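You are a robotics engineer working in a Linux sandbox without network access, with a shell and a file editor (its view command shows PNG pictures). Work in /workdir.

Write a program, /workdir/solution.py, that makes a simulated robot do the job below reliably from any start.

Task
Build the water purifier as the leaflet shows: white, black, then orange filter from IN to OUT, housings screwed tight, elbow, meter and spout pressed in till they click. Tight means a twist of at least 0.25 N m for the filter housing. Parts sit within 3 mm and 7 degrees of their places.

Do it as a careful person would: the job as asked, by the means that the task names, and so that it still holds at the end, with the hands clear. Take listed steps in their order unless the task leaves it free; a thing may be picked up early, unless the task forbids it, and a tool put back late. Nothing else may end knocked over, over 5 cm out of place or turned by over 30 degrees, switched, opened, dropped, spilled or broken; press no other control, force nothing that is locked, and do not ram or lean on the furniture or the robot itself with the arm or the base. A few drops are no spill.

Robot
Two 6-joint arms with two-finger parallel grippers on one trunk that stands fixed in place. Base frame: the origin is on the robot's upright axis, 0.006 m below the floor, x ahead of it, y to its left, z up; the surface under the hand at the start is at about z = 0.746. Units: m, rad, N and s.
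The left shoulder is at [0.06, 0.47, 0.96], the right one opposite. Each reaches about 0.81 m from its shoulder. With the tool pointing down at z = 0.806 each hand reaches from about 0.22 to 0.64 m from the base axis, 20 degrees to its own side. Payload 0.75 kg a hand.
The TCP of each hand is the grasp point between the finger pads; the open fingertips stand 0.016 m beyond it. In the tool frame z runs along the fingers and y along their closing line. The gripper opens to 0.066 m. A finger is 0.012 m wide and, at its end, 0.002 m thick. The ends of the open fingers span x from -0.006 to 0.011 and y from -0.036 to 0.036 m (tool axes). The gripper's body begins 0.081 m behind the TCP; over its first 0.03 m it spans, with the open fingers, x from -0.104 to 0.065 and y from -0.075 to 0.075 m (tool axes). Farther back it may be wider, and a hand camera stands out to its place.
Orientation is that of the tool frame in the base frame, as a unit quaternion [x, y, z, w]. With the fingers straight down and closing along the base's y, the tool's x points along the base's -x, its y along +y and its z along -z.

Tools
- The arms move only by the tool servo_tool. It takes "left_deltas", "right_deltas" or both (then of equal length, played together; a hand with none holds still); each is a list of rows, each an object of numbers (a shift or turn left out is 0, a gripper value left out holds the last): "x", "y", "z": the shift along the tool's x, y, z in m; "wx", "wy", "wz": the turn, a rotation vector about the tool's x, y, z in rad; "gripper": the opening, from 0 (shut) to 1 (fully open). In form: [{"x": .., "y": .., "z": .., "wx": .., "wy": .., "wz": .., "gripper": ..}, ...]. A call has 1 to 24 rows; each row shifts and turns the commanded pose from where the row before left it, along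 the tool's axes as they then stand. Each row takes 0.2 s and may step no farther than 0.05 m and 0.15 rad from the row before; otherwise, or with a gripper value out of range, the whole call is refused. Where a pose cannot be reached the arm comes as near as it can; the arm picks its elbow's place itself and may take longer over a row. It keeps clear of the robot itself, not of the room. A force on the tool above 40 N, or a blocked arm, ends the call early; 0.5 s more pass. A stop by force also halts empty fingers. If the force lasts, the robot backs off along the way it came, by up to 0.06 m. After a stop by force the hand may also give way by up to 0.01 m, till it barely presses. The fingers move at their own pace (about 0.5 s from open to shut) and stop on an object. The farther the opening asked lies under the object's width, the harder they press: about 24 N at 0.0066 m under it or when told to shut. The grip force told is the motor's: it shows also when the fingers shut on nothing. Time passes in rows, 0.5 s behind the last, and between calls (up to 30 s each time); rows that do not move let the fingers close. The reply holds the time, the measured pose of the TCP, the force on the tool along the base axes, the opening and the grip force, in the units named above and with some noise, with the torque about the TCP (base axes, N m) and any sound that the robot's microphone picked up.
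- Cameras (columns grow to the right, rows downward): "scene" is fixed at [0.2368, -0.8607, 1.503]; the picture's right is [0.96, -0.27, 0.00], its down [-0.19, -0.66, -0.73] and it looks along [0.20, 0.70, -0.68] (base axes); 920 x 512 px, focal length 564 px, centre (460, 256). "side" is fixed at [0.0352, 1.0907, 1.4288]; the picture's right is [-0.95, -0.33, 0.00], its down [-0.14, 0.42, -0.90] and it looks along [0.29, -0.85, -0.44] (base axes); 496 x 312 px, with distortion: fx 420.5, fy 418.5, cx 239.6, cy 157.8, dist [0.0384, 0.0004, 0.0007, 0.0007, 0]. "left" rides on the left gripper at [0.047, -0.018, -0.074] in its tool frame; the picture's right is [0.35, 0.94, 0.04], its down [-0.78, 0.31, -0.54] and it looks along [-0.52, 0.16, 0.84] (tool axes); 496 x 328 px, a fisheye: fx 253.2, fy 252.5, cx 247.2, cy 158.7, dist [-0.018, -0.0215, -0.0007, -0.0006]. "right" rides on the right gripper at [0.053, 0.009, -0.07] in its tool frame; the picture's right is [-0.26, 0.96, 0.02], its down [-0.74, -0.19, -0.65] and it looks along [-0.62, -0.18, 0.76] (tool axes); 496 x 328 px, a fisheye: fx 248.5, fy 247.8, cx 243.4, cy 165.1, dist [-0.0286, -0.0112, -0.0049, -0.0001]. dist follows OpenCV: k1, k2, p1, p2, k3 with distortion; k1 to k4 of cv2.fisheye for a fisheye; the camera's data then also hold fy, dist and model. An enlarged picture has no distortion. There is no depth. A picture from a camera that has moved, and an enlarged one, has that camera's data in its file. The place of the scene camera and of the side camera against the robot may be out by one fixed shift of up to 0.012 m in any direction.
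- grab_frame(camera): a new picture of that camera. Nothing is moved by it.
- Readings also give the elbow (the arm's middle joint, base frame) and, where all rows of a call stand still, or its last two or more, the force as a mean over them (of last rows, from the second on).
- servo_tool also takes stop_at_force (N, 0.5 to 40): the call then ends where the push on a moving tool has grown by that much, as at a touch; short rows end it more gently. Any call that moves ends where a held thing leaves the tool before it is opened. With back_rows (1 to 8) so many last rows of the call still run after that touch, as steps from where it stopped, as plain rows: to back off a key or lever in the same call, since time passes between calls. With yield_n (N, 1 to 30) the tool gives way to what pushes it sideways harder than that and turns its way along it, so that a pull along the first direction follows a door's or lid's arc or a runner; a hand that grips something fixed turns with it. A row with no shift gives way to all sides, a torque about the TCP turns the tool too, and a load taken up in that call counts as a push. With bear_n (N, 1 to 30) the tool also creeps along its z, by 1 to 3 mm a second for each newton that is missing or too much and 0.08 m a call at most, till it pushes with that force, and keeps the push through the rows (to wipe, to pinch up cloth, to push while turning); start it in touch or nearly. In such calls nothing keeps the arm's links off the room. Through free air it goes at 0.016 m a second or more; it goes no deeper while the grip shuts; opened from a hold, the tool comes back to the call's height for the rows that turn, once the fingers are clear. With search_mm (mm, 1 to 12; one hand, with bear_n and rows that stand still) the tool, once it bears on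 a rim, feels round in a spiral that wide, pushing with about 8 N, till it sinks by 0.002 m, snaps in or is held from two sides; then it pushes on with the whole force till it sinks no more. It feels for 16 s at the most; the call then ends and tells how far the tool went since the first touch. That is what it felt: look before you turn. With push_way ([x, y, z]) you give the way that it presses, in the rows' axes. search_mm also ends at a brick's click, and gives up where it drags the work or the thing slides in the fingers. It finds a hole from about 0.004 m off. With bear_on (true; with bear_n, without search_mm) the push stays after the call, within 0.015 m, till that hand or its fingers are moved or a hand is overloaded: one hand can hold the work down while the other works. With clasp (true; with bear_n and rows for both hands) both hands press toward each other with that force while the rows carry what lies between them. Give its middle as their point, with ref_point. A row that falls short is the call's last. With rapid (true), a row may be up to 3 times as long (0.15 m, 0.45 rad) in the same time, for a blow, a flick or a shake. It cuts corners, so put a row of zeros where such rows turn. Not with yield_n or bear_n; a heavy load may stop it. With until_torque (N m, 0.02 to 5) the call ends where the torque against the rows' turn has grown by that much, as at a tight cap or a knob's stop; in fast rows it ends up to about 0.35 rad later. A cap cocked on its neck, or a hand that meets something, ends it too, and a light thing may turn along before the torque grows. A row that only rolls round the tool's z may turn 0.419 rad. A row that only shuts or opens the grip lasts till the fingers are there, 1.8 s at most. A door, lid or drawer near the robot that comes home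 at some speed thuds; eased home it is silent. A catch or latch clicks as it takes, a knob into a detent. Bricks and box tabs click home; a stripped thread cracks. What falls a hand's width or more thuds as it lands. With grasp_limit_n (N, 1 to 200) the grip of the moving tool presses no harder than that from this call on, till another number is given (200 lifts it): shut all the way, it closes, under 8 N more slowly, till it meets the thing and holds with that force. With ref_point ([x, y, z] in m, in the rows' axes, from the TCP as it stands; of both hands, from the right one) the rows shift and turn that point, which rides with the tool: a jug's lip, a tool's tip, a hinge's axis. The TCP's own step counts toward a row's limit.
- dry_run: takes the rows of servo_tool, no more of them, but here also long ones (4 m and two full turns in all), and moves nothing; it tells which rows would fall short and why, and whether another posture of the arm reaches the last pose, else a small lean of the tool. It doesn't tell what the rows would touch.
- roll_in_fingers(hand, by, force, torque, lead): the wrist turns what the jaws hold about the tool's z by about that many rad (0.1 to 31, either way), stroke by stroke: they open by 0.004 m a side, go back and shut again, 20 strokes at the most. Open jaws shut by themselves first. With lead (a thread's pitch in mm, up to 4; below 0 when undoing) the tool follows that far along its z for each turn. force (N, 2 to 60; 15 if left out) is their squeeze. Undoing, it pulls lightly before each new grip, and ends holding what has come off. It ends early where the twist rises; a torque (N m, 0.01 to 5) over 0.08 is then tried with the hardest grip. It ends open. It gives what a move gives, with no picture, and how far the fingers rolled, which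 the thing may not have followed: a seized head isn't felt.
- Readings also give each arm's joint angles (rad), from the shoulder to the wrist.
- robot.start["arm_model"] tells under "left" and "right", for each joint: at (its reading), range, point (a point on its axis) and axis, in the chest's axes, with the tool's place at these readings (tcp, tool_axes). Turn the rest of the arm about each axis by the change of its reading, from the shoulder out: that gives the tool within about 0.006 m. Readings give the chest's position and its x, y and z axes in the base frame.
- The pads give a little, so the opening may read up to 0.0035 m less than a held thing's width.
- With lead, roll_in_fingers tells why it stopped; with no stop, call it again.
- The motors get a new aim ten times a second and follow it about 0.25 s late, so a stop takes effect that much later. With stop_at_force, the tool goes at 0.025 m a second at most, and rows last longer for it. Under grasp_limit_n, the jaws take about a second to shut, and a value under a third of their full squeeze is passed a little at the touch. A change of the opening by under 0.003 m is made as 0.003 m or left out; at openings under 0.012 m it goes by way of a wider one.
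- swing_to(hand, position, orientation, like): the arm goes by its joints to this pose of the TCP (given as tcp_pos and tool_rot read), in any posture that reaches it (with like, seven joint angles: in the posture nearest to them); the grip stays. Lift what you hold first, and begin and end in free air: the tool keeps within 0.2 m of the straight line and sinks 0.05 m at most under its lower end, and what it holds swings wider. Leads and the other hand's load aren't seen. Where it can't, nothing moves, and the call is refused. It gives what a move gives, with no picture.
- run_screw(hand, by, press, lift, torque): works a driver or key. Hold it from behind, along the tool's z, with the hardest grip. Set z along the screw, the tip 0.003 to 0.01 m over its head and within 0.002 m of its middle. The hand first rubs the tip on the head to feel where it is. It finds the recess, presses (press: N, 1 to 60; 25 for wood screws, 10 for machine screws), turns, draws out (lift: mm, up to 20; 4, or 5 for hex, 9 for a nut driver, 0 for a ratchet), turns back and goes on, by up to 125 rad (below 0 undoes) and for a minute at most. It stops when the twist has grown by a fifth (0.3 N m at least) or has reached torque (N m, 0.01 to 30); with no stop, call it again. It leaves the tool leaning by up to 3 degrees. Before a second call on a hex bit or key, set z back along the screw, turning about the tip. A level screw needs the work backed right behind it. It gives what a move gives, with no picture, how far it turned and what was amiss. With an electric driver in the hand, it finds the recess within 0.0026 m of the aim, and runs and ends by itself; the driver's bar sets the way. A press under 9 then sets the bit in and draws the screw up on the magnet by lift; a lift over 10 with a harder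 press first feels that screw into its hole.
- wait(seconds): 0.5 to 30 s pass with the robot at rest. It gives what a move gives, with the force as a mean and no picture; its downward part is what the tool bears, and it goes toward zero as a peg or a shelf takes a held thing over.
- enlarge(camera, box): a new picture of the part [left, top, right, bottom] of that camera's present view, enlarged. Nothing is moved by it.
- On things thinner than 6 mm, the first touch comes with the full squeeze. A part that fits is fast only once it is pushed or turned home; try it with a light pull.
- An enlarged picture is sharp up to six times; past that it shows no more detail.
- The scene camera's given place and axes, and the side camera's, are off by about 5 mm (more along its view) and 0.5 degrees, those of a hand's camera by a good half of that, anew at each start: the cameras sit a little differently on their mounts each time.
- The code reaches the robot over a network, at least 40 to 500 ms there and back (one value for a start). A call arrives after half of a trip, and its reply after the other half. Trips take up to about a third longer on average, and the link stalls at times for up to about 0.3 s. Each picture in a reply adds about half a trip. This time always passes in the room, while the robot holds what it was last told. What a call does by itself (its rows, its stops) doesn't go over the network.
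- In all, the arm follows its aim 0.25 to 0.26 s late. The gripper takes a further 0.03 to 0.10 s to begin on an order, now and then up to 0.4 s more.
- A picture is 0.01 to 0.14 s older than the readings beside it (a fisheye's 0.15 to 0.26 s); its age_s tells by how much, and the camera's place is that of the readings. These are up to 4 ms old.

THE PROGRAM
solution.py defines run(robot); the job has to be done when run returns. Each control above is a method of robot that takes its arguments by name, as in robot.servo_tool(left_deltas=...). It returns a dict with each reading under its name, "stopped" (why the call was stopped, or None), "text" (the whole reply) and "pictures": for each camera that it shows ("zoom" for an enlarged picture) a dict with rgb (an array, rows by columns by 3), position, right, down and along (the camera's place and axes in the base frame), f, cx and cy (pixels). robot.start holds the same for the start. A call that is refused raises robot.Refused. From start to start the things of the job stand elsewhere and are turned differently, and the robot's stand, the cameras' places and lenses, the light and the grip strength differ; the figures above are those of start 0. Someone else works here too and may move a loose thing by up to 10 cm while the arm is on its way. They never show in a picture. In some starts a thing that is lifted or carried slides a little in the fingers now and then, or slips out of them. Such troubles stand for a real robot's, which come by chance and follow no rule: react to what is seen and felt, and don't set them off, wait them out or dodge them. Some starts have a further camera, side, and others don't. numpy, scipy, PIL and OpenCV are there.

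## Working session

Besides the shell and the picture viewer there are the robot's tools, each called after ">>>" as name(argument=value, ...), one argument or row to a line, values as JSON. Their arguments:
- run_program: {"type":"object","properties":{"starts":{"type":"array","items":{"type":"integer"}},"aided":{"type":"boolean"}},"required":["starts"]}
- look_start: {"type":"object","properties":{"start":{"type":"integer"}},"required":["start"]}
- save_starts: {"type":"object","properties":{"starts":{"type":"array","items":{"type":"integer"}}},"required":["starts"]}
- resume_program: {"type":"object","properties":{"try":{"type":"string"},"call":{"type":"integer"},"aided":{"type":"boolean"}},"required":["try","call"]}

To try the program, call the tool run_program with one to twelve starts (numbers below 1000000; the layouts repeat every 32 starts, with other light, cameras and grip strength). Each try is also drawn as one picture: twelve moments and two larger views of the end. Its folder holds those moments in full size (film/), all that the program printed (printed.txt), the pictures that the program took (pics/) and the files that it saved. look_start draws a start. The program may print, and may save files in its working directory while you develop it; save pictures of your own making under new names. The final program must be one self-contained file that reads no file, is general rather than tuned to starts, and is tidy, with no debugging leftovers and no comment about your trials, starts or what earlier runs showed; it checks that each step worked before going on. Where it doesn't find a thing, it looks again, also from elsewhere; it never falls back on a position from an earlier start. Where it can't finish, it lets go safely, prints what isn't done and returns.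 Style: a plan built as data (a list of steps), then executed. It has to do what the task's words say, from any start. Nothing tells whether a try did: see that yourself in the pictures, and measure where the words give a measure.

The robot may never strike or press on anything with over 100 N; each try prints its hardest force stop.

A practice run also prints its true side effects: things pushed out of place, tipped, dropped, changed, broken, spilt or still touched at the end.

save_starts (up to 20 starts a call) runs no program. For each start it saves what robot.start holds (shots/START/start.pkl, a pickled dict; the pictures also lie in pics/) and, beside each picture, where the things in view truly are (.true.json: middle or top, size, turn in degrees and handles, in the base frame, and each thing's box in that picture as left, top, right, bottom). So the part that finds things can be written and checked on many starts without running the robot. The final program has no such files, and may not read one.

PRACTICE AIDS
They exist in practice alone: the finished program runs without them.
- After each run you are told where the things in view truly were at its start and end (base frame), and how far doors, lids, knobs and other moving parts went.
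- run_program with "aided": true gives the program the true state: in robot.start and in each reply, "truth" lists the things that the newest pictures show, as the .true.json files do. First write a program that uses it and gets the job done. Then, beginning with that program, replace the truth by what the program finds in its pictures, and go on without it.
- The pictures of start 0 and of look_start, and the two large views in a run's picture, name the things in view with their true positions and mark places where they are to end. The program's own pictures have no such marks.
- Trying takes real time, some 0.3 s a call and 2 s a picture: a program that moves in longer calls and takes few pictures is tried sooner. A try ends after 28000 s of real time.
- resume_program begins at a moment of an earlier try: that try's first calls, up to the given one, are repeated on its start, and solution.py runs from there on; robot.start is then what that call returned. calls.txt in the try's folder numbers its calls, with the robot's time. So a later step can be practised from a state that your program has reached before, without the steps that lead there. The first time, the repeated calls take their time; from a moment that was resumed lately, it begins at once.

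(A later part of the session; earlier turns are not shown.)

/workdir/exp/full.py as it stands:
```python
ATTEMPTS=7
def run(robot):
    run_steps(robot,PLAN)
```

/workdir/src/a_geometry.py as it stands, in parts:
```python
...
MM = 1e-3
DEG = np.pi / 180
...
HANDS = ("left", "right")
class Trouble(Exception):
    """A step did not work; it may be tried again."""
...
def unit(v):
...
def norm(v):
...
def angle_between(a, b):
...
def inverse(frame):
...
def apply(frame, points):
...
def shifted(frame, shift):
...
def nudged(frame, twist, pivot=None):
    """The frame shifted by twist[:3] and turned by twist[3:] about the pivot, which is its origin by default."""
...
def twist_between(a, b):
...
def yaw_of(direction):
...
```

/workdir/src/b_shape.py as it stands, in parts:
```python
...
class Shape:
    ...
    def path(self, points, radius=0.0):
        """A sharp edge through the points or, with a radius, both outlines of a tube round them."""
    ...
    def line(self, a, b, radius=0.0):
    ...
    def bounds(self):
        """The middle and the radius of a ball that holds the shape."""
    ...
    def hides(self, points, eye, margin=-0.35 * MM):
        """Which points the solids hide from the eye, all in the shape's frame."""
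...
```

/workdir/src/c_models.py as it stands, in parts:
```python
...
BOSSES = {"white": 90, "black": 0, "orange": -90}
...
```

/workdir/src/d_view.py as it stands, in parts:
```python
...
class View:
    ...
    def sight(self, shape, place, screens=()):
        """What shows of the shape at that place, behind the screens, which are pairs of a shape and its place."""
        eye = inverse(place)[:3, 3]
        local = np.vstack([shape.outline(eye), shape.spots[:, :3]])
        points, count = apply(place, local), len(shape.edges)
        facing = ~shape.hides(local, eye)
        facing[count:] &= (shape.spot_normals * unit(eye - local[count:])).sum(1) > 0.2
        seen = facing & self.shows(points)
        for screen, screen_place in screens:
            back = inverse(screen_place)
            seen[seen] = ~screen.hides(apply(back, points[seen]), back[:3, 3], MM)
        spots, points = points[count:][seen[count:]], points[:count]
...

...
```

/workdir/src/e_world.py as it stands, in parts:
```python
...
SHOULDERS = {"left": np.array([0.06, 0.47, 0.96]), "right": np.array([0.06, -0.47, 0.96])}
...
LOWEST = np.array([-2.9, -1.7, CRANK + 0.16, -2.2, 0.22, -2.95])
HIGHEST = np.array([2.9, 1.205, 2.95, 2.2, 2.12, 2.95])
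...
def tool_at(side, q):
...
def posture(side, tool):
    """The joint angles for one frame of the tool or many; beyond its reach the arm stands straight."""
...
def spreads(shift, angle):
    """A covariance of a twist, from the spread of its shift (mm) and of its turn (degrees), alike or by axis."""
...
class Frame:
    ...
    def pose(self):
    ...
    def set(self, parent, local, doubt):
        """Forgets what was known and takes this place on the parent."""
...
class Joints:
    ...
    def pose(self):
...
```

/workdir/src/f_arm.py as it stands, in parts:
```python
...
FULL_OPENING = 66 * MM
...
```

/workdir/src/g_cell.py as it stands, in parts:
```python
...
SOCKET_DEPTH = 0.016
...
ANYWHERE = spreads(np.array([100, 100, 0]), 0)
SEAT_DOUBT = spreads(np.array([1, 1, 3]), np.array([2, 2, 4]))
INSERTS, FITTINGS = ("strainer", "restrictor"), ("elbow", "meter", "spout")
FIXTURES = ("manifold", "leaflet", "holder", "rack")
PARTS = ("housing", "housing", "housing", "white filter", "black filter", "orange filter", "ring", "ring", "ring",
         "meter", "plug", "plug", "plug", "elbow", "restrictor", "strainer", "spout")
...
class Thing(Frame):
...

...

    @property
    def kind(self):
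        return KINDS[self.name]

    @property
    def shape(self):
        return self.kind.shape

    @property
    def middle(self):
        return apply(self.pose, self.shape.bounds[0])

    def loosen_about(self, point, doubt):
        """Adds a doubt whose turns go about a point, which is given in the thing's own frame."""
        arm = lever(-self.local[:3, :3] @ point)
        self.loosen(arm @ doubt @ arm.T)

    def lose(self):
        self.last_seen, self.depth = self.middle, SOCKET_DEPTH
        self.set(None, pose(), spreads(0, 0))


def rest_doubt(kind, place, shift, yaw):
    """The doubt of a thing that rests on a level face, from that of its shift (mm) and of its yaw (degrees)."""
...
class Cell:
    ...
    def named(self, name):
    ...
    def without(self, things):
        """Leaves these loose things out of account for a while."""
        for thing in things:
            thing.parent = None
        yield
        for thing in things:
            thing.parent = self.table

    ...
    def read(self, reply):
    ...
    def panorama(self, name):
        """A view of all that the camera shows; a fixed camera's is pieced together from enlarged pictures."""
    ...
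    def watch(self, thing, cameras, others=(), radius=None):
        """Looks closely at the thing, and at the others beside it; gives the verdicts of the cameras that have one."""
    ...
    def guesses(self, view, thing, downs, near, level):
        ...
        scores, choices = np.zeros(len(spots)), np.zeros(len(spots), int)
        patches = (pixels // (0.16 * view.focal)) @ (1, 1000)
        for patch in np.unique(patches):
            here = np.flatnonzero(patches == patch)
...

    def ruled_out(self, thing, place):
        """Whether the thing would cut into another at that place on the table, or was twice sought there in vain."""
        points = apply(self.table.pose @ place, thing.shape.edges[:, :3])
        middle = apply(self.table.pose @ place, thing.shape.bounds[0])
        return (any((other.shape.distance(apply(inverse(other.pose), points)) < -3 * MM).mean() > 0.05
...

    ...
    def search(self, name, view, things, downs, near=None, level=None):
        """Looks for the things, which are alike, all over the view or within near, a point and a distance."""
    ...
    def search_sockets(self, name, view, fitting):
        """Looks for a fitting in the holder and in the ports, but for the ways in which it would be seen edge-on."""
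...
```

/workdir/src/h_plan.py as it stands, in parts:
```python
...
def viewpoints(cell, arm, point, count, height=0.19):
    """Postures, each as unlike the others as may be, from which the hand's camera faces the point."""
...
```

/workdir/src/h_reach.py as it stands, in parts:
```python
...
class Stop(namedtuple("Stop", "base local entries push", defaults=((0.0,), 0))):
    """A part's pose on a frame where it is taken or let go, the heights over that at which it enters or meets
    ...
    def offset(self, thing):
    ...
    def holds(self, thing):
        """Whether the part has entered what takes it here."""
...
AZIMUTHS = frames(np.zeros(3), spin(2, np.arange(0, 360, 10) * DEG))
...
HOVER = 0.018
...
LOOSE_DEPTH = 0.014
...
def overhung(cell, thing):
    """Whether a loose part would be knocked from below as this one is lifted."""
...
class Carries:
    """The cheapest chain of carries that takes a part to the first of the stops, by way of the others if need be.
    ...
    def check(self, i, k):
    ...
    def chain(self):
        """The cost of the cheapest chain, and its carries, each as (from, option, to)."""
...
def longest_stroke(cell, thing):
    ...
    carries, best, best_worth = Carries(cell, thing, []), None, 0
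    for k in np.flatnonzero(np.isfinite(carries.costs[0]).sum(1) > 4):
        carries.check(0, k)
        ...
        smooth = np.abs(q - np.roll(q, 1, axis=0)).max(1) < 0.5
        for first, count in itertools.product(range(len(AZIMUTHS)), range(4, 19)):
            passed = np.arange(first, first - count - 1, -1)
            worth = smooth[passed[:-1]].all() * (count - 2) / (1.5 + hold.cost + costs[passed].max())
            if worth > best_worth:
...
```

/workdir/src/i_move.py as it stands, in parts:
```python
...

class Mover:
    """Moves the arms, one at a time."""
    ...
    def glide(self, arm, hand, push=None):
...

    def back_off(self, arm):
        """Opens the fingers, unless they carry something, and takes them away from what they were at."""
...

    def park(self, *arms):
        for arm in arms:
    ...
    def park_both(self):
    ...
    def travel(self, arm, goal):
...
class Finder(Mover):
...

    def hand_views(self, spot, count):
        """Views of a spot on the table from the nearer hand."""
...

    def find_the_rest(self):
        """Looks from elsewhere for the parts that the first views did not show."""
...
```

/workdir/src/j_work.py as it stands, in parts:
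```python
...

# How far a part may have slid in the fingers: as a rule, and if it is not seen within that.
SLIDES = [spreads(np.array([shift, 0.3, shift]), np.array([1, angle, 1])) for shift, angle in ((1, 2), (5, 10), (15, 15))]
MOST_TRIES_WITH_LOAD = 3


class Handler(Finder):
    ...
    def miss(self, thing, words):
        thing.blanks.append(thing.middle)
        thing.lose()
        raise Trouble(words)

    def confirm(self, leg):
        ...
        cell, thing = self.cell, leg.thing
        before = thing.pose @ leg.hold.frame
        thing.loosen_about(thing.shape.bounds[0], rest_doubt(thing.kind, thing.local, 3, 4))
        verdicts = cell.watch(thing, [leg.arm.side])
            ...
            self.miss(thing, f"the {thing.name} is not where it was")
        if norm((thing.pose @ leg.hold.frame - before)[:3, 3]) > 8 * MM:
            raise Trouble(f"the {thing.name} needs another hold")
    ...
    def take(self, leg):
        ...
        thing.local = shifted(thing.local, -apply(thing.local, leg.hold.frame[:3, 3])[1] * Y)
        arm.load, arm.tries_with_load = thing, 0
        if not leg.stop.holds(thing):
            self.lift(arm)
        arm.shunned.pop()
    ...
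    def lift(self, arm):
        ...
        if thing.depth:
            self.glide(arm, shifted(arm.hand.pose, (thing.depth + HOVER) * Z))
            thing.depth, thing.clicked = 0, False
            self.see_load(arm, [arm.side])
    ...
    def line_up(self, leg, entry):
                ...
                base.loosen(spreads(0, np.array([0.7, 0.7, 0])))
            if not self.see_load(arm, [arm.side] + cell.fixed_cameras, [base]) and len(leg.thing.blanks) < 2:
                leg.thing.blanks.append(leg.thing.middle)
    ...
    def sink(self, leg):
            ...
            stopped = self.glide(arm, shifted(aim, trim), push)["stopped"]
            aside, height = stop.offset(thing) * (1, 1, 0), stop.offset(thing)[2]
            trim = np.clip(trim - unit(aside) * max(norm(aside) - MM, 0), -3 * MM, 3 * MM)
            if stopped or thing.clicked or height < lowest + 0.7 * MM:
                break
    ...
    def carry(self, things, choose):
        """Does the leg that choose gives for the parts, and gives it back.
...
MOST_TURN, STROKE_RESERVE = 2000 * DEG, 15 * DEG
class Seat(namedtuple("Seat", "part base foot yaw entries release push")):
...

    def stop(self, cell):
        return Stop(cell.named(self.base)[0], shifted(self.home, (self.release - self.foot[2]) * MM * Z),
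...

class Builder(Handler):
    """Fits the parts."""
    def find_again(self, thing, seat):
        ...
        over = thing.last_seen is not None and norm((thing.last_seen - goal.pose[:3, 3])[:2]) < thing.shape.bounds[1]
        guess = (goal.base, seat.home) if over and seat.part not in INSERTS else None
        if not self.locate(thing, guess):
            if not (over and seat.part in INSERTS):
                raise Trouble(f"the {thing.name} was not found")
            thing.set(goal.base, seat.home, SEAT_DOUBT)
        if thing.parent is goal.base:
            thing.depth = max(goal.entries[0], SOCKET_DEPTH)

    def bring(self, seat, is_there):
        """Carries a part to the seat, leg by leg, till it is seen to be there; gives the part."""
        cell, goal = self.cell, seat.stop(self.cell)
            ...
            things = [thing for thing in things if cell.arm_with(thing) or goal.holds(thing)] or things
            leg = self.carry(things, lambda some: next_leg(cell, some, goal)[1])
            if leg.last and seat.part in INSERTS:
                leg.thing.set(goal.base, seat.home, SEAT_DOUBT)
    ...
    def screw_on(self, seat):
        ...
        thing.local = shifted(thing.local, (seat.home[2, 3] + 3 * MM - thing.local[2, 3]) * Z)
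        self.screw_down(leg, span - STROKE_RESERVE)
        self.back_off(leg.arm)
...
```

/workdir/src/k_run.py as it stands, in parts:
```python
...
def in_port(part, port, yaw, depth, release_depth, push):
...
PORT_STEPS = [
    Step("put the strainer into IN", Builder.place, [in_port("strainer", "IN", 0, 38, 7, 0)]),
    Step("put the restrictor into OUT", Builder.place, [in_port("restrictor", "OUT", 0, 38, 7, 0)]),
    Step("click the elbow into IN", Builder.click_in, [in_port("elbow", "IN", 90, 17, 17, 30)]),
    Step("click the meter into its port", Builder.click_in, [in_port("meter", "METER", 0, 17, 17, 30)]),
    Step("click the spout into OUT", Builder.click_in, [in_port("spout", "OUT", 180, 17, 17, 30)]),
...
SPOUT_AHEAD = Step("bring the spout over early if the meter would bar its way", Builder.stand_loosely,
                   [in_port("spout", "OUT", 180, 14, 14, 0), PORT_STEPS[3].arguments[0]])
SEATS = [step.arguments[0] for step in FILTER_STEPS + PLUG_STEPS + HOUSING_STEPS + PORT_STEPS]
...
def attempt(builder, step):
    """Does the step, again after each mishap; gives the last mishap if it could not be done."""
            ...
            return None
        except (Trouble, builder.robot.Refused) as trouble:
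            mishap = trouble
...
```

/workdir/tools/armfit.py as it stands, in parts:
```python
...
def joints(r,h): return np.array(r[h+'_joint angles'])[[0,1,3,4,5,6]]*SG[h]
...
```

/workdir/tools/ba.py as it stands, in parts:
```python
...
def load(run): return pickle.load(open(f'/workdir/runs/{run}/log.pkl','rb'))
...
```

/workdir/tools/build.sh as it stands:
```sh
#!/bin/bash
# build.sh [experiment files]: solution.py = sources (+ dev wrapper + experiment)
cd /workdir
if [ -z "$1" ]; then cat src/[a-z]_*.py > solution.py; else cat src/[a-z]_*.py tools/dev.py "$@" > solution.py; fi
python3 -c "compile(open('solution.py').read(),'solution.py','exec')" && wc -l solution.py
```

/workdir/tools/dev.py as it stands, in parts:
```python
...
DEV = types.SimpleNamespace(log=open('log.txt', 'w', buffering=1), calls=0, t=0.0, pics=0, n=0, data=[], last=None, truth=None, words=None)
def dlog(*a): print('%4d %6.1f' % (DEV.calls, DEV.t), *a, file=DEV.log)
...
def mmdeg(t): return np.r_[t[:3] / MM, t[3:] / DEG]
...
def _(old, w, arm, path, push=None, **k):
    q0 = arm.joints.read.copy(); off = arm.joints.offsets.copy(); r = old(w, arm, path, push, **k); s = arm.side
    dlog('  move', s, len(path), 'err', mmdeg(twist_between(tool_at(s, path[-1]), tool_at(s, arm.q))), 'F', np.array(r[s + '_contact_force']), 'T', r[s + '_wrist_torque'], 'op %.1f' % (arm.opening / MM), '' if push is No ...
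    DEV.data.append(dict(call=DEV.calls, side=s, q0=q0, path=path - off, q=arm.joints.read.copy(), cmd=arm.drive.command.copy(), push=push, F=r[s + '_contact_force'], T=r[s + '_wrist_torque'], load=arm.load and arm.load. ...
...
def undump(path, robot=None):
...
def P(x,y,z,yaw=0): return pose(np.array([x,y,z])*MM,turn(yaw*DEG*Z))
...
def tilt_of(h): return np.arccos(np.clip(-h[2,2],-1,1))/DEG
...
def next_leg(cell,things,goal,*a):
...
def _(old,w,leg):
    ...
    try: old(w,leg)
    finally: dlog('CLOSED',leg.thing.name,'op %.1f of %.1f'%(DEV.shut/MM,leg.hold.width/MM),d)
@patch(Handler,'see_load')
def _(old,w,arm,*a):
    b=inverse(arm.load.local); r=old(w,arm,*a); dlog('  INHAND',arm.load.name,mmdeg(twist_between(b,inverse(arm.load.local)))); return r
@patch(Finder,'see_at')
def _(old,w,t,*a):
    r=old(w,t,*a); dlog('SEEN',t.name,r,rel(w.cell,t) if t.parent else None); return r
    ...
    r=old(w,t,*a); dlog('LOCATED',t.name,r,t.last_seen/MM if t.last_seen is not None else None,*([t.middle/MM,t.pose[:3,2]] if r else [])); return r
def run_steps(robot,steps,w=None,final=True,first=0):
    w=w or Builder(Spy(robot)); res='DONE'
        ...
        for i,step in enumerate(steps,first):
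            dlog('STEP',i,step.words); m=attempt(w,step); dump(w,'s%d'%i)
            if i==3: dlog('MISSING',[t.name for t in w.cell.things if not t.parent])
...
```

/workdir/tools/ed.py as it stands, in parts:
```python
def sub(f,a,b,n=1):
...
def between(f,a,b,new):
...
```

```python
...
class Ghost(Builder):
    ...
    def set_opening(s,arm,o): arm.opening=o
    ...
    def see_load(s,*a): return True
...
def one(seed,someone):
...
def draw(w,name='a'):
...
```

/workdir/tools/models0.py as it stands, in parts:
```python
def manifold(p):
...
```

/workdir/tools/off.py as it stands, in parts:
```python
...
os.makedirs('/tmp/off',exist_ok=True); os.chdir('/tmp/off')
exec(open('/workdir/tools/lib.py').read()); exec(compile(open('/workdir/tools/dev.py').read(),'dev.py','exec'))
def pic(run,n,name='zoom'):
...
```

```bash
cd /workdir; cp -r src /tmp/src_022; python - <<'E'
exec(open('/workdir/tools/ed.py').read())
# --- view
sub('src/d_view.py','''        facing = ~shape.hides(local, eye)
''','''        facing = ~shape.hides(local, eye)
        if shape.bounds[1] > 0.04:
            facing[facing] = ~shape.hides(local[facing] + 0.05 * unit(eye - local[facing]), eye, 3 * MM)
''')
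# --- cell
sub('src/g_cell.py','''        patches = (pixels // (0.16 * view.focal)) @ (1, 1000)
''','''        patches = np.c_[pixels // (0.16 * view.focal), np.arange(len(spots)) // 30000] @ (1, 1e3, 1e6)
''')
sub('src/g_cell.py','''        yield
        for thing in things:
            thing.parent = self.table
''','''        try:
            yield
        finally:
            for thing in things:
                thing.parent = self.table
''')
sub('src/g_cell.py','''        points = apply(self.table.pose @ place, thing.shape.edges[:, :3])
        middle''','''        points = thing.shape.edges[:, :3]
        points = apply(self.table.pose @ place, points[(points[:, 2] > SOCKET_DEPTH) | (thing.name not in FITTINGS)])
        middle''')
sub('src/g_cell.py','''SEAT_DOUBT = spreads(np.array([1, 1, 3]), np.array([2, 2, 4]))
''','''SEAT_DOUBT = spreads(np.array([1, 1, 3]), np.array([2, 2, 4]))
PORT_DOUBT = spreads(np.array([1, 1, 2]), np.array([2.5, 2.5, 9]))
''')
# --- move
between('src/i_move.py','    def back_off(self, arm):','    def park(self','''    def draw(self, arm, start, way, length, step, hardest):
        """Takes the hand out of a tight place, step by step along a line from the start. Where it catches, it eases
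        off, is steered back to the line and pulls harder. Gives the start as it had to be aimed at."""
        trim, pull, gone = np.zeros(3), 0, 0
        while gone < length:
            self.glide(arm, shifted(start, (gone + step) * way + trim), -pull)
            moved = (arm.hand.pose - start)[:3, 3]
            before, gone = gone, moved @ way
            trim = trimmed(trim, moved - gone * way, 5 * MM)
            if gone - before < step / 5:
                self.glide(arm, shifted(start, (gone - MM) * way + trim), 0)
                if pull >= hardest:
                    raise Trouble(f"the {arm.side} hand is caught")
                pull += 6
        return shifted(start, trim)

    def back_off(self, arm):
        """Opens the fingers, unless they carry something, and takes them away from what they were at."""
        if arm.way_out and not arm.load:
            (opening, shift), arm.way_out, start = arm.way_out, None, arm.hand.pose
            if arm.opening < opening - 3 * MM:
                self.set_opening(arm, opening)
            self.glide(arm, shifted(self.draw(arm, start, unit(shift), 0.018, 0.013, 12), shift), 0)

''')
sub('src/i_move.py','''class Mover:''','''def trimmed(trim, aside, most):
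    """A sideways correction of the aim, once the hand is found so far aside of its line."""
    return np.clip(trim - unit(aside) * max(norm(aside) - MM, 0), -most, most)


class Mover:''')
between('src/i_move.py','    def hand_views(self','    def find_the_rest','''    def stations(self, point, count):
        """Brings the nearer hand's camera to places from which it faces the point; gives its name at each."""
        arm = self.cell.arms[min(HANDS, key=lambda side: norm(SHOULDERS[side] - point))]
        for goal in viewpoints(self.cell, arm, point, count):
            self.set_opening(arm, FULL_OPENING)
            self.travel(arm, goal)
            yield arm.side

    def views(self, last_seen):
        """Views that may show a missing thing, the likeliest first, each with the region to search."""
        cell, level = self.cell, self.cell.table.pose[2, 3]
        if last_seen is not None:
            for name in self.stations(np.r_[last_seen[:2], level], 2):
                yield name, cell.panorama(name), (last_seen, 0.14)
        self.park_both()
        for name in cell.fixed_cameras:
            yield name, cell.panorama(name), None
        for y, x in itertools.product((0.1, 0.4, -0.15, -0.5), (0.38, 0.68)):
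            for name in self.stations(np.array([x, y, level]), 1):
                yield name, cell.panorama(name), (np.array([x, y]), 0.22)

    def see_in_port(self, thing, local):
        """Tells whether a bent fitting is seen near that pose on the manifold. One view may mistake its turn, so it is
        looked at from five sides, and the median of what they tell is taken."""
        cell, twists = self.cell, []

        def look(name):
            if any(cell.watch(thing, [name], [cell.manifold], 0.08)):
                twists.append(twist_between(local, thing.local))
            thing.set(cell.manifold, local, PORT_DOUBT)

        thing.set(cell.manifold, local, PORT_DOUBT)
        self.park_both()
        for name in itertools.chain(cell.fixed_cameras, self.stations(thing.middle, 5 - len(cell.fixed_cameras))):
            look(name)
        if len(twists) > 1:
            thing.set(cell.manifold, nudged(local, np.median(twists, axis=0)), spreads(0.4, np.array([0.5, 0.5, 0.8])))
        return len(twists) > 1

    def see_at(self, thing, base, local):
        """Tells whether the thing is seen near that pose on the base; if not, it counts as lost."""
        cell = self.cell
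        thing.set(base, local, rest_doubt(thing.kind, local, 3, 4) if base is cell.table else SEAT_DOUBT)
        near = [side for side in HANDS if norm(cell.cameras[side].pose[:3, 3] - thing.middle) < 0.45]
        if base is cell.table:
            seen = any(cell.watch(thing, near)) or any(cell.watch(thing, cell.fixed_cameras))
        elif thing.kind.round:
            seen = any(cell.watch(thing, near + cell.fixed_cameras, [base], max(0.05, thing.shape.bounds[1] + 0.02)))
        else:
            seen = self.see_in_port(thing, local)
        if not seen:
            thing.lose()
        return seen

    def locate(self, thing, guess=None):
        """Looks for a lost thing at the guess, a base and a pose on it, and in every way that it may have come to rest."""
        cell = self.cell
        for name, view, near in self.views(thing.last_seen):
            if guess:
                self.see_at(thing, *guess)
            if not thing.parent and thing.name in FITTINGS:
                cell.search_sockets(name, view, thing)
            if not thing.parent:
                cell.search(name, view, [thing], thing.kind.downs, near)
            if thing.parent:
                return True
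        thing.blanks.clear()
        return False

''')
sub('src/i_move.py','''        cell, twists = self.cell, []

        def look(name):
            if any(cell.watch(thing, [name], [cell.manifold], 0.08)):
                twists.append(twist_between(local, thing.local))
            thing.set(cell.manifold, local, PORT_DOUBT)

        thing.set''','''        cell, twists = self.cell, []
        thing.set''')
sub('src/i_move.py','''            look(name)
''','''            if any(cell.watch(thing, [name], [cell.manifold], 0.08)):
                twists.append(twist_between(local, thing.local))
            thing.set(cell.manifold, local, PORT_DOUBT)
''')
# --- work
between('src/j_work.py','# How far a part may have slid','MOST_TRIES_WITH_LOAD =','''# How far a part may have slid in the fingers: as a rule, and if it is not seen within that.
SLIDES = [spreads(np.array([shift, 0.3, shift]), np.array([lean, angle, lean]))
          for shift, angle, lean in ((1, 2, 0.3), (5, 10, 3), (15, 15, 5))]
''')
sub('src/j_work.py','''        thing.blanks.append(thing.middle)
        thing.lose()
''','''        if thing.parent is self.cell.table:
            thing.blanks.append(thing.middle)
        thing.lose()
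''')
between('src/j_work.py','        before = thing.pose @ leg.hold.frame\n','        if norm((thing.pose @ leg.hold.frame - before)','''        before, loose = thing.pose @ leg.hold.frame, thing.parent is cell.table
        doubt = rest_doubt(thing.kind, thing.local, 3, 4 if thing.local[2, 2] < 0.9 else 0.3)
        thing.loosen_about(thing.shape.bounds[0], doubt)
        verdicts = cell.watch(thing, [leg.arm.side])
        decisive = verdicts and loose and all(norm(blank - thing.middle) > 8 * MM for blank in thing.blanks)
        if not (any(verdicts) or decisive):
            verdicts = cell.watch(thing, cell.fixed_cameras)
        if not any(verdicts) and (verdicts or loose):
            self.miss(thing, f"the {thing.name} is not where it was")
''')
sub('src/j_work.py','''        arm.load, arm.tries_with_load = thing, 0
        if not leg.stop.holds(thing):
''','''        thing.loosen_about(leg.hold.frame[:3, 3], spreads(0, 0.8))
        arm.load, arm.tries_with_load = thing, 0
        if not leg.stop.holds(thing) or (thing.clicked and not leg.stop.push):
''')
sub('src/j_work.py','''            self.glide(arm, shifted(arm.hand.pose, (thing.depth + HOVER) * Z))
''','''            start = arm.hand.pose
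            self.draw(arm, start, Z, thing.depth - MM, 9 * MM, 30 if thing.clicked else 12)
            self.glide(arm, shifted(start, (thing.depth + HOVER) * Z))
''')
sub('src/j_work.py','''self.see_load(arm, [arm.side] + cell.fixed_cameras, [base])''','''self.see_load(arm, cell.fixed_cameras + [arm.side], [base])''')
sub('src/j_work.py','''            aside, height = stop.offset(thing) * (1, 1, 0), stop.offset(thing)[2]
            trim = np.clip(trim - unit(aside) * max(norm(aside) - MM, 0), -3 * MM, 3 * MM)
''','''            trim, height = trimmed(trim, stop.offset(thing) * (1, 1, 0), 3 * MM), stop.offset(thing)[2]
''')
between('src/j_work.py','    def stop(self, cell):','class Builder','''    @property
    def loosely(self):
        """The seat of a fitting that is only stood in its port."""
        return self._replace(release=self.entries[0] - LOOSE_DEPTH / MM, push=0)

    def stop(self, cell):
        return Stop(cell.named(self.base)[0], shifted(self.home, (self.release - self.foot[2]) * MM * Z),
                    tuple((entry - self.release) * MM for entry in self.entries), self.push)

    def has(self, thing, height=1.8 * MM, angle=5 * DEG):
        """Whether the part was seen in the seat, at most so high over its home and so far turned."""
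        off = inverse(self.home) @ thing.local
        yaw = 0 if thing.kind.round else abs(yaw_of(off[:3, 0]))
        return (isinstance(thing.parent, Thing) and thing.parent.name == self.base and norm(off[:2, 3]) < 2.5 * MM
                and off[2, 3] < height and max(angle_between(off[:3, 2], Z), yaw) < angle)

    def takes(self, thing):
        """Whether the part may go home now. A click locks a fitting's turn, so that has to be seen right before."""
        return thing.kind.round or (self.has(thing, 9 * MM, 20 * DEG) and not thing.clicked)


''')
sub('src/j_work.py','''        guess = (goal.base, seat.home) if over and seat.part not in INSERTS else None
''','''        guess = (goal.base, seat.home) if over and thing.kind.round and seat.part not in INSERTS else None
''')
sub('src/j_work.py','''            thing.set(goal.base, seat.home, SEAT_DOUBT)
        if thing.parent is goal.base:
''','''            thing.set(goal.base, seat.home, SEAT_DOUBT)
        if goal.holds(thing) and thing.parent is not goal.base:
            if not self.see_at(thing, goal.base, inverse(goal.base.pose) @ thing.pose):
                raise Trouble(f"the {thing.name} was not found")
        if thing.parent is goal.base:
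''')
sub('src/j_work.py','''            leg = self.carry(things, lambda some: next_leg(cell, some, goal)[1])
''','''            stop = goal if seat.takes(things[0]) else seat.loosely.stop(cell)
            leg = self.carry(things, lambda some: next_leg(cell, some, stop)[1])
''')
sub('src/k_run.py','''[in_port("spout", "OUT", 180, 14, 14, 0), PORT_STEPS[3].arguments[0]]''','''[PORT_STEPS[4].arguments[0].loosely, PORT_STEPS[3].arguments[0]]''')
sub('src/k_run.py','''        except (Trouble, builder.robot.Refused) as trouble:''','''        except Exception as trouble:''')
# --- dev
sub('tools/dev.py','''    q0 = arm.joints.read.copy(); off = arm.joints.offsets.copy(); r = old(w, arm, path, push, **k); s = arm.side
''','''    q0 = arm.joints.read.copy(); off = arm.joints.offsets.copy(); s = arm.side
    try: r = old(w, arm, path, push, **k)
    except Trouble:
        dlog('  FAILMOVE', s, len(path), mmdeg(twist_between(tool_at(s, path[-1]), tool_at(s, arm.q))), 'dq', (arm.q - path[-1]) * 1e3, 'q', np.round(path[-1], 2).tolist(), 'F', DEV.last[s + '_contact_force']); raise
''')
sub('tools/dev.py','''def run_steps(''','''def loud(action):
    def f(*a):
        try: return action(*a)
        except Trouble: raise
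        except Exception as e:
            dlog('EXCEPTION',traceback.format_exc()[-900:]); DEV.troubles.append('%d:EXC %s'%(DEV.calls,str(e)[:80])); raise
    return f
def run_steps(''')
sub('tools/dev.py','''m=attempt(w,step);''','''m=attempt(w,step._replace(action=loud(step.action)));''')
E
cat tools/ghost.py | cut -c1-220
```

```text
# kinematic stand-in for the robot: perfect motion and sight; for stress-testing the planner. usage: ghost.py lo hi [someone prob] [v]
exec(open('/workdir/tools/off.py').read())
import collections
POOL=collections.defaultdict(list)
for n in range(16):
    for name,p in truth(n): POOL['filter' if 'filter' in name else 'insert' if name in INSERTS else name].append(p[:2])
START=[pickle.load(open(f'/workdir/shots/{n}/start.pkl','rb')) for n in (0,3)]
def gap_of(c,t,place):
    pts=apply(c.table.pose@place,t.shape.skin)
    g=min(o.shape.distance(apply(inverse(o.pose),pts)).min()+(.012 if o is c.holder and t.name=='elbow' else 0) for o in c.known if o is not t)
    return min([g]+[t.shape.distance(apply(inverse(c.table.pose@place)@o.pose,o.shape.skin)).min() for o in c.loose if o is not t])
def near_sh(p): return min(norm(p[:2]-s[:2]) for s in SHOULDERS.values())
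class Ghost(Builder):
    def __init__(s,seed,someone):
        s.r=r=np.random.default_rng(seed); U=r.uniform
        Builder.__init__(s,types.SimpleNamespace(start=START[seed%2],Refused=ZeroDivisionError)); c=s.cell; D=spreads(.5,.1)
        m=P(U(480,600),U(-150,60),30,U(-10,10)); c.manifold.set(c.table,m,D)
        c.leaflet.set(c.table,m@P(U(170,205),U(-60,40),-30,U(-10,10)),D)
        c.holder.set(c.table,m@P(U(-190,-65),U(260,320),-30,U(-35,35)),D)
        c.rack.set(c.table,m@P(U(-200,-175),U(-60,30),-30,U(-10,10)),D)
        for t,y in zip(c.named('ring'),(-90,0,90)): t.set(c.table,c.rack.local@P(0,y,RACK_HEIGHT),D)
        c.named('spout')[0].set(c.table,c.holder.local@P(0,-60,SOCKET_FLOOR,180),D)
        for t in c.missing:
            pool=POOL['filter' if 'filter' in t.name else 'insert' if t.name in INSERTS else t.name]
            for _ in range(3000):
                p=pool[r.integers(len(pool))]+r.normal(0,.02,2); place=pose(np.r_[p,0],turn(U(0,7)*Z))@resting(t.shape,t.kind.downs[0])
                if near_sh(p)<.75 and p[0]>.245 and gap_of(c,t,place)>.013 and apply(inverse(c.leaflet.local),np.r_[p,0])[0]<.1: break
            t.set(c.table,place,D)
        c.mark_ground(); s.move_at=r.integers(3,24) if U()<someone else -1; s.n=0; s.legs=0; s.worst=(1,None); s.rows=0
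        for a in c.arms.values(): a.joints.read=s.parkings[a.side].copy()
        c.panorama=lambda n:None; c.see=lambda v,t:True
        for t in c.things: t.real=None
    def servo(s,arm,rows,**o): return {'stopped':None}
    def set_opening(s,arm,o): arm.opening=o
    def follow(s,arm,path,push=None,**o):
        s.rows+=len(path); q=np.clip(path[-1],LOWEST-.08,HIGHEST+.08)
        if step_size(tool_at(arm.side,q),tool_at(arm.side,path[-1]))>.05: dlog('CLIPPED',path[-1])
        arm.joints.read=q; return {'stopped':None}
    def confirm(s,leg):
        t=leg.thing; c=s.cell
        if s.n==s.move_at and t in c.loose and t.name not in('ring','spout'):
            s.move_at=-1; mid=apply(t.local,t.shape.bounds[0])*(1,1,0)
            for _ in range(50):
                a=s.r.uniform(0,7); to=mid+s.r.uniform(.04,.1)*np.array([np.cos(a),np.sin(a),0]); place=pose(to,turn(s.r.uniform(-.6,.6)*Z))@pose(-mid)@t.local
                if near_sh(to)<.77 and to[0]>.24 and gap_of(c,t,place)>.012:
                    t.local=place; raise Trouble('SOMEONE moved the '+t.name)
    def approach(s,leg):
        s.n+=s.n!=s.move_at; Builder.approach(s,leg)
    def close_on(s,leg): leg.arm.opening=leg.hold.width-MM; s.legs+=1
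    def see_load(s,*a): return True
    def sink(s,leg):
        leg.thing.depth=max(leg.stop.entries[0],SOCKET_DEPTH); s.glide(leg.arm,s.aim(leg,0),0); leg.thing.clicked=leg.stop.push>=30
    def see_at(s,t,base,local): t.set(base,local,SEAT_DOUBT); return True
    def screw_down(s,leg,stroke): s.strokes=getattr(s,'strokes',[])+[round(stroke/DEG)]
    def locate(s,t,guess=None): return False
def one(seed,someone):
    DEV.troubles=[]; DEV.calls=seed; w=Ghost(seed,someone); t=time.process_time(); res='ok'
    for i,step in enumerate(PLAN):
        if i<4: continue
        dlog('STEP',i,step.words); m=attempt(w,step)
        if m: res='FAIL %d %s'%(i,step.words[:30]); break
    return w,res,time.process_time()-t
def draw(w,name='a'):
    c=w.cell; im=np.full((560,900,3),255,np.uint8); f=lambda p:(int(450-p[1]*700),int(660-p[0]*700))
    for t in c.known:
        for p in apply(t.pose,np.vstack([t.shape.edges[:,:3]]+([t.shape.skin] if len(t.shape.rods) else []))): cv2.circle(im,f(p),0,(0,0,0) if not t.fitted else (0,150,0))
        if t.name in PARTS and not t.fitted: cv2.putText(im,t.name[:5],f(t.pose[:3,3]),0,.4,(255,0,0))
    for p in SHOULDERS.values(): cv2.circle(im,f(p),int(.75*700),(200,200,200))
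    return im
if __name__=='__main__' and len(sys.argv)>2:
    ATTEMPTS=6; DEV.log=open('/tmp/off/ghost%s.txt'%sys.argv[1],'w',buffering=1)
    for seed in range(int(sys.argv[1]),int(sys.argv[2])):
        w,res,t=one(seed,float(sys.argv[3]) if len(sys.argv)>3 else 0)
        tr=collections.Counter(x.split(':')[1][:38] for x in DEV.troubles)
        print(seed,res,w.legs,getattr(w,'strokes',''),'%.0fs'%t,dict(tr) if tr else '',flush=True)
```

```bash
cd /workdir; (timeout 500 python tools/ghost.py 40 44 0.5 &  timeout 500 python tools/ghost.py 0 4 0.5; wait)
```

```text
40 FAIL 15 screw a housing tight over the 10  64s {'no room to turn housing': 6}
0 ok 23 [95, 35, 125] 72s 
41 FAIL 15 screw a housing tight over the 11  10s {'no room to turn housing': 6}
1 ok 23 [75, 95, 85] 25s {'SOMEONE moved housing': 1}
42 ok 21 [65, 45, 95] 24s 
2 ok 21 [95, 75, 135] 24s 
43 ok 23 [85, 35, 135] 47s 
3 ok 22 [115, 75, 165] 30s {'SOMEONE moved white filter': 1}
```

```bash
cd /workdir; cat > /tmp/g1.py <<'E'
import sys; sys.argv=sys.argv[:1]
exec(open('/workdir/tools/ghost.py').read())
ATTEMPTS=1
for seed in (41,40):
    w=Ghost(seed,0.5); print(seed,w.cell.manifold.pose[:3,3]/MM,yaw_of(w.cell.manifold.pose[:3,0])/DEG, 'dist to shoulders',[norm((w.cell.manifold.pose[:3,3]-s)[:2]) for s in SHOULDERS.values()])
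for n in range(16):
    for f in glob.glob(f'/workdir/shots/{n}/pics/*.true.json')[:9]:
        d=json.load(open(f)); d=d if isinstance(d,list) else d['things']
        m=[t for t in d if 'manifold' in t['name']]
        if m:
            t=m[0]; yaw=(t.get('turn',t.get('turned',0)) if 1 else 0); p=np.array(t['centre']); print(n,p,{k:v for k,v in t.items() if 'turn' in k}, np.round([norm((p+(0.03,0,0)-s)[:2]) for s in SHOULDERS.values()],3).tolist()); break
E
sed -i 's/^exec(open/import numpy; exec(open/' /tmp/g1.py; sed -i 's/^ATTEMPTS=1/np.set_printoptions(precision=3)/' /tmp/g1.py; python /tmp/g1.py
```

```text
41 [594.498  11.266 776.   ] -7.4805850642359575 dist to shoulders [0.7043616795907888, 0.7192391570673079]
40 [567.588  -4.383 776.   ] 8.838420344691652 dist to shoulders [0.6947549866078296, 0.6887994747107665]
```

```bash
cd /workdir; cat > /tmp/g1.py <<'E'
import sys; sys.argv=sys.argv[:1]
exec(open('/workdir/tools/ghost.py').read())
for d in sorted(glob.glob('/workdir/runs/02[0-2]_start*/state/s3.pkl')):
    try: m=undump(d).cell.manifold.pose; print(d.split('/')[3],m[:2,3]/MM,round(yaw_of(m[:3,0])/DEG),end='; ')
    except Exception as e: pass
print()
w=Ghost(41,0); c=w.cell
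for t in c.things:
    if t.name in PARTS: t.parent=None
for col,y in BOSSES.items():
    c.named(col+' filter')[0].set(c.manifold,P(0,y,16),SEAT_DOUBT)
for t,y in zip(c.named('plug'),BOSSES.values()): t.set(c.manifold,P(0,y,102.5),SEAT_DOUBT)
t=c.named('housing')[0]; t.set(c.manifold,P(0,0,8),SEAT_DOUBT)
car=Carries(c,t,[])
for k in range(len(car.options)):
    n=np.isfinite(car.costs[0,k]).sum()
    if n>2:
        b=car.costs[0,k].copy(); car.check(0,k); arm,h=car.options[k]; f=np.isfinite(b)
        if np.isfinite(car.costs[0,k]).sum()>1: print(arm.side,'z %.0f'%(h.frame[2,3]/MM),'tilt %.0f'%tilt_of(h.frame),'cost %.1f'%h.cost,n,car.costs[0,k][f]-1)
E
python /tmp/g1.py
```

```text
020_start0 [ 544.2 -131.1] 2; 020_start1 [566.  -17.7] 5; 020_start4 [ 476.  -134.6] 5; 021_start0 [ 544.2 -134.8] 2; 021_start1 [559. -16.] 5; 021_start3 [504.7 -98.1] 7; 021_start4 [ 490.2 -129.7] 5; 021_start5 [488.9 -94.5] 0; 021_start6 [587.7 -77.7] 6; 022_start0 [ 544.  -134.5] 2; 022_start1 [559.1 -16. ] 5; 022_start10 [ 553.3 -103.3] 2; 022_start11 [ 497.7 -179.8] -2; 022_start4 [ 490.2 -130. ] 5; 022_start5 [488.6 -94.3] 0; 022_start7 [489.9 -52.8] 1; 022_start8 [ 485.5 -109.7] -3; 022_start9 [578.7 115.7] -5; 
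left z 113 tilt 40 cost 0.1 3 [0.7 0.8 1.3]
left z 117 tilt 40 cost 0.1 4 [1.1 0.5 0.5 0.8]
left z 112 tilt 50 cost 0.2 7 [1.1 0.2 0.1 0.9 0.3 0.1 0.5]
left z 116 tilt 50 cost 0.2 8 [1.5 0.2 0.1 0.5 0.6 0.2 0.1 0.7]
left z 111 tilt 60 cost 0.3 8 [3.2 0.5 0.6 1.3 1.5 0.2 0.2 1.1]
left z 115 tilt 60 cost 0.3 7 [0.7 0.3 1.  1.4 0.2 0.2 1.3]
left z 110 tilt 70 cost 0.3 8 [inf inf inf inf 2.3 0.2 0.2 0.9]
left z 115 tilt 70 cost 0.3 8 [inf inf 1.3 2.2 2.2 0.2 0.2 0.9]
left z 108 tilt 80 cost 0.3 6 [inf inf inf 1.6 0.6 1.2]
left z 114 tilt 80 cost 0.3 6 [inf inf inf 1.5 0.5 1.1]
left z 107 tilt 90 cost 0.3 3 [inf 2.3 2.6]
left z 113 tilt 90 cost 0.3 3 [inf 1.8 1.9]
left z 88 tilt 40 cost 0.3 5 [1.9 1.4 2.8 0.6 1. ]
left z 92 tilt 40 cost 0.3 5 [1.2 0.9 0.6 0.6 1.5]
left z 87 tilt 50 cost 0.4 7 [1.8 inf inf inf 0.6 0.2 0.6]
left z 91 tilt 50 cost 0.4 8 [1.7 1.3 inf inf 3.  0.5 0.3 0.7]
left z 86 tilt 60 cost 0.5 8 [inf inf inf inf 1.8 0.4 0.4 1.5]
left z 90 tilt 60 cost 0.5 8 [inf inf inf inf 1.8 0.4 0.4 1.6]
left z 85 tilt 70 cost 0.5 7 [inf inf inf inf 0.4 0.5 1.4]
left z 90 tilt 70 cost 0.5 8 [inf inf inf inf 2.9 0.4 0.5 1.4]
left z 83 tilt 80 cost 0.5 5 [inf inf 2.5 1.3 2.1]
left z 89 tilt 80 cost 0.5 5 [inf inf 2.1 0.9 1.7]
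left z 117 tilt 40 cost 0.9 3 [0.9 1.  1.4]
left z 121 tilt 40 cost 0.9 4 [1.2 0.8 0.8 1. ]
left z 115 tilt 50 cost 1.0 7 [1.2 0.5 0.5 1.3 0.7 0.5 0.8]
left z 120 tilt 50 cost 1.0 8 [1.5 0.6 0.5 0.9 1.  0.6 0.5 0.9]
left z 113 tilt 60 cost 1.1 8 [2.7 0.8 0.9 1.6 1.9 0.6 0.6 1.3]
left z 118 tilt 60 cost 1.1 8 [inf 0.9 0.6 1.3 1.8 0.6 0.6 1.4]
left z 111 tilt 70 cost 1.1 8 [3.  1.9 inf inf 2.8 0.6 0.6 1.2]
left z 117 tilt 70 cost 1.1 8 [inf 1.5 1.5 2.4 2.6 0.6 0.6 1.1]
left z 109 tilt 80 cost 1.1 6 [inf inf inf 2.1 0.9 1.4]
left z 115 tilt 80 cost 1.1 6 [inf inf inf 2.  0.9 1.4]
left z 107 tilt 90 cost 1.1 3 [inf 2.4 2.7]
left z 113 tilt 90 cost 1.1 3 [inf 2.1 2.1]
left z 46 tilt 40 cost 1.3 7 [inf inf inf inf 2.2 1.9 3.4]
left z 45 tilt 50 cost 1.4 8 [inf inf inf inf inf 2.3 1.  1.5]
left z 38 tilt 60 cost 1.5 7 [inf inf inf 2.5 1.2 1.4 2.7]
left z 43 tilt 60 cost 1.5 7 [inf inf inf 2.7 1.1 1.3 2.7]
left z 42 tilt 70 cost 1.5 6 [inf inf inf 2.3 2.3 3.6]
left z 18 tilt 50 cost 1.7 7 [inf inf inf inf 2.9 1.6 2.2]
right z 112 tilt 50 cost 0.2 6 [1.2 0.3 0.4 0.3 0.3 1.6]
right z 116 tilt 50 cost 0.2 7 [1.7 0.4 0.2 0.3 0.2 0.4 2.7]
right z 111 tilt 60 cost 0.3 8 [1.8 0.3 0.5 2.3 2.2 0.5 0.8 2.8]
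right z 115 tilt 60 cost 0.3 8 [2.1 0.3 0.4 2.  1.8 0.6 inf inf]
right z 110 tilt 70 cost 0.3 7 [1.2 0.3 0.7 inf inf inf inf]
right z 115 tilt 70 cost 0.3 7 [1.2 0.3 0.6 3.9 inf inf inf]
right z 108 tilt 80 cost 0.3 6 [1.4 0.8 3.1 inf inf inf]
right z 114 tilt 80 cost 0.3 6 [1.3 0.7 3.9 inf inf inf]
right z 107 tilt 90 cost 0.3 3 [2.9 3.2 inf]
right z 113 tilt 90 cost 0.3 4 [2.2 2.3 inf inf]
right z 87 tilt 50 cost 0.4 6 [1.2 1.1 inf inf 1.2 2.1]
right z 91 tilt 50 cost 0.4 7 [1.5 2.5 inf inf 1.4 0.9 inf]
right z 86 tilt 60 cost 0.5 7 [2.1 0.7 inf inf inf inf inf]
right z 90 tilt 60 cost 0.5 7 [2.2 0.7 2.4 inf inf inf inf]
right z 85 tilt 70 cost 0.5 6 [1.7 0.7 1.9 inf inf inf]
right z 90 tilt 70 cost 0.5 6 [1.7 0.7 inf inf inf inf]
right z 83 tilt 80 cost 0.5 4 [2.4 1.9 inf inf]
right z 89 tilt 80 cost 0.5 5 [2.  1.3 inf inf inf]
right z 115 tilt 50 cost 1.0 6 [1.3 0.6 0.7 0.6 0.6 1.5]
right z 120 tilt 50 cost 1.0 7 [1.7 0.7 0.6 0.7 0.6 0.7 2.3]
right z 113 tilt 60 cost 1.1 8 [1.8 0.6 0.8 2.6 2.5 0.8 0.8 2.3]
right z 118 tilt 60 cost 1.1 8 [2.1 0.7 0.8 2.3 2.2 0.9 inf inf]
right z 111 tilt 70 cost 1.1 7 [1.4 0.7 1.  inf 1.9 1.8 inf]
right z 117 tilt 70 cost 1.1 7 [1.4 0.7 0.9 4.2 1.5 inf inf]
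right z 109 tilt 80 cost 1.1 5 [1.6 1.1 inf inf inf]
right z 115 tilt 80 cost 1.1 6 [1.5 1.  3.4 inf inf inf]
right z 107 tilt 90 cost 1.1 4 [3.  3.4 inf inf]
right z 113 tilt 90 cost 1.1 4 [2.4 2.6 inf inf]
```

```bash
cd /workdir; cat > /tmp/g1.py <<'E'
import sys; sys.argv=sys.argv[:1]
exec(open('/workdir/tools/ghost.py').read())
ATTEMPTS=1
w,res,_=one(41,0.5); c=w.cell; print(res)
t=[t for t in c.named('housing') if t.parent is c.manifold][0]
car=Carries(c,t,[]); print(overhung(c,t),np.isfinite(car.costs[0]).sum(1).max())
k=np.isfinite(car.costs[0]).sum(1).argmax(); f=np.isfinite(car.costs[0,k]); car.check(0,k); print(np.flatnonzero(f),car.costs[0,k][f]); arm,h=car.options[k]
np.set_printoptions(precision=2); print(arm.posture(t.pose@AZIMUTHS@h.frame)[f]); print(LOWEST,HIGHEST)
E
python /tmp/g1.py
```

```text
FAIL 15 screw a housing tight over the
False 8
[10 11 12 13 16 17 18 19] [inf inf inf inf 3.3 1.2 1.2 1.9]
[[-0.47  1.13  0.68 -1.3   1.02 -1.5 ]
 [-0.5   0.99  0.97 -1.45  0.79 -1.36]
 [-0.55  0.9   1.15 -1.65  0.59 -1.23]
 [-0.6   0.84  1.27 -1.95  0.41 -1.01]
 [-0.8   0.83  1.3   2.12  0.35  0.89]
 [-0.85  0.87  1.2   1.75  0.52  1.16]
 [-0.9   0.95  1.05  1.52  0.72  1.32]
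 [-0.94  1.07  0.81  1.36  0.93  1.44]]
[-2.9  -1.7   0.36 -2.2   0.22 -2.95] [2.9  1.21 2.95 2.2  2.12 2.95]
```

```bash
cd /workdir; python - <<'E'
exec(open('/workdir/tools/ed.py').read())
sub('src/h_reach.py','.sum(1) > 4):','.sum(1) > 2):')
sub('src/h_reach.py','range(4, 19)):','range(2, 19)):')
sub('src/h_reach.py','* (count - 2) /','* (count - 1.7) /')
sub('src/j_work.py','span - STROKE_RESERVE)','max(span - STROKE_RESERVE, 0.7 * span))')
sub('tools/ghost.py','U(-150,60)','U(-185,125)')
E
(timeout 500 python tools/ghost.py 40 48 0.5 &  timeout 500 python tools/ghost.py 48 56 0.5; wait); tools/build.sh exp/full.py
```

```text
48 ok 20 [55, 105, 105] 24s {'SOMEONE moved housing': 1}
49 ok 20 [45, 105, 105] 22s 
50 FAIL 17 screw a housing tight over the 15 [65, 105] 21s {'no free way for arm': 6}
40 ok 21 [45, 95, 65] 70s {'SOMEONE moved meter': 1}
41 ok 23 [45, 75, 35] 16s 
42 ok 22 [45, 55, 95] 41s 
51 ok 25 [65, 21, 105] 78s 
43 ok 22 [105, 75, 155] 30s 
52 ok 21 [35, 85, 85] 18s 
44 ok 21 [115, 55, 165] 28s 
53 ok 21 [105, 135, 85] 34s 
54 ok 20 [75, 95, 125] 28s {'SOMEONE moved housing': 1}
45 ok 21 [55, 75, 85] 42s 
55 FAIL 13 push a plug into the orange fi 11  14s {'no hand can bring plug to its place': 6}
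46 ok 23 [85, 45, 115] 28s 
47 ok 25 [55, 95, 45] 26s {'SOMEONE moved orange filter': 1, 'elbow was hemmed in': 1}
2749 solution.py
```

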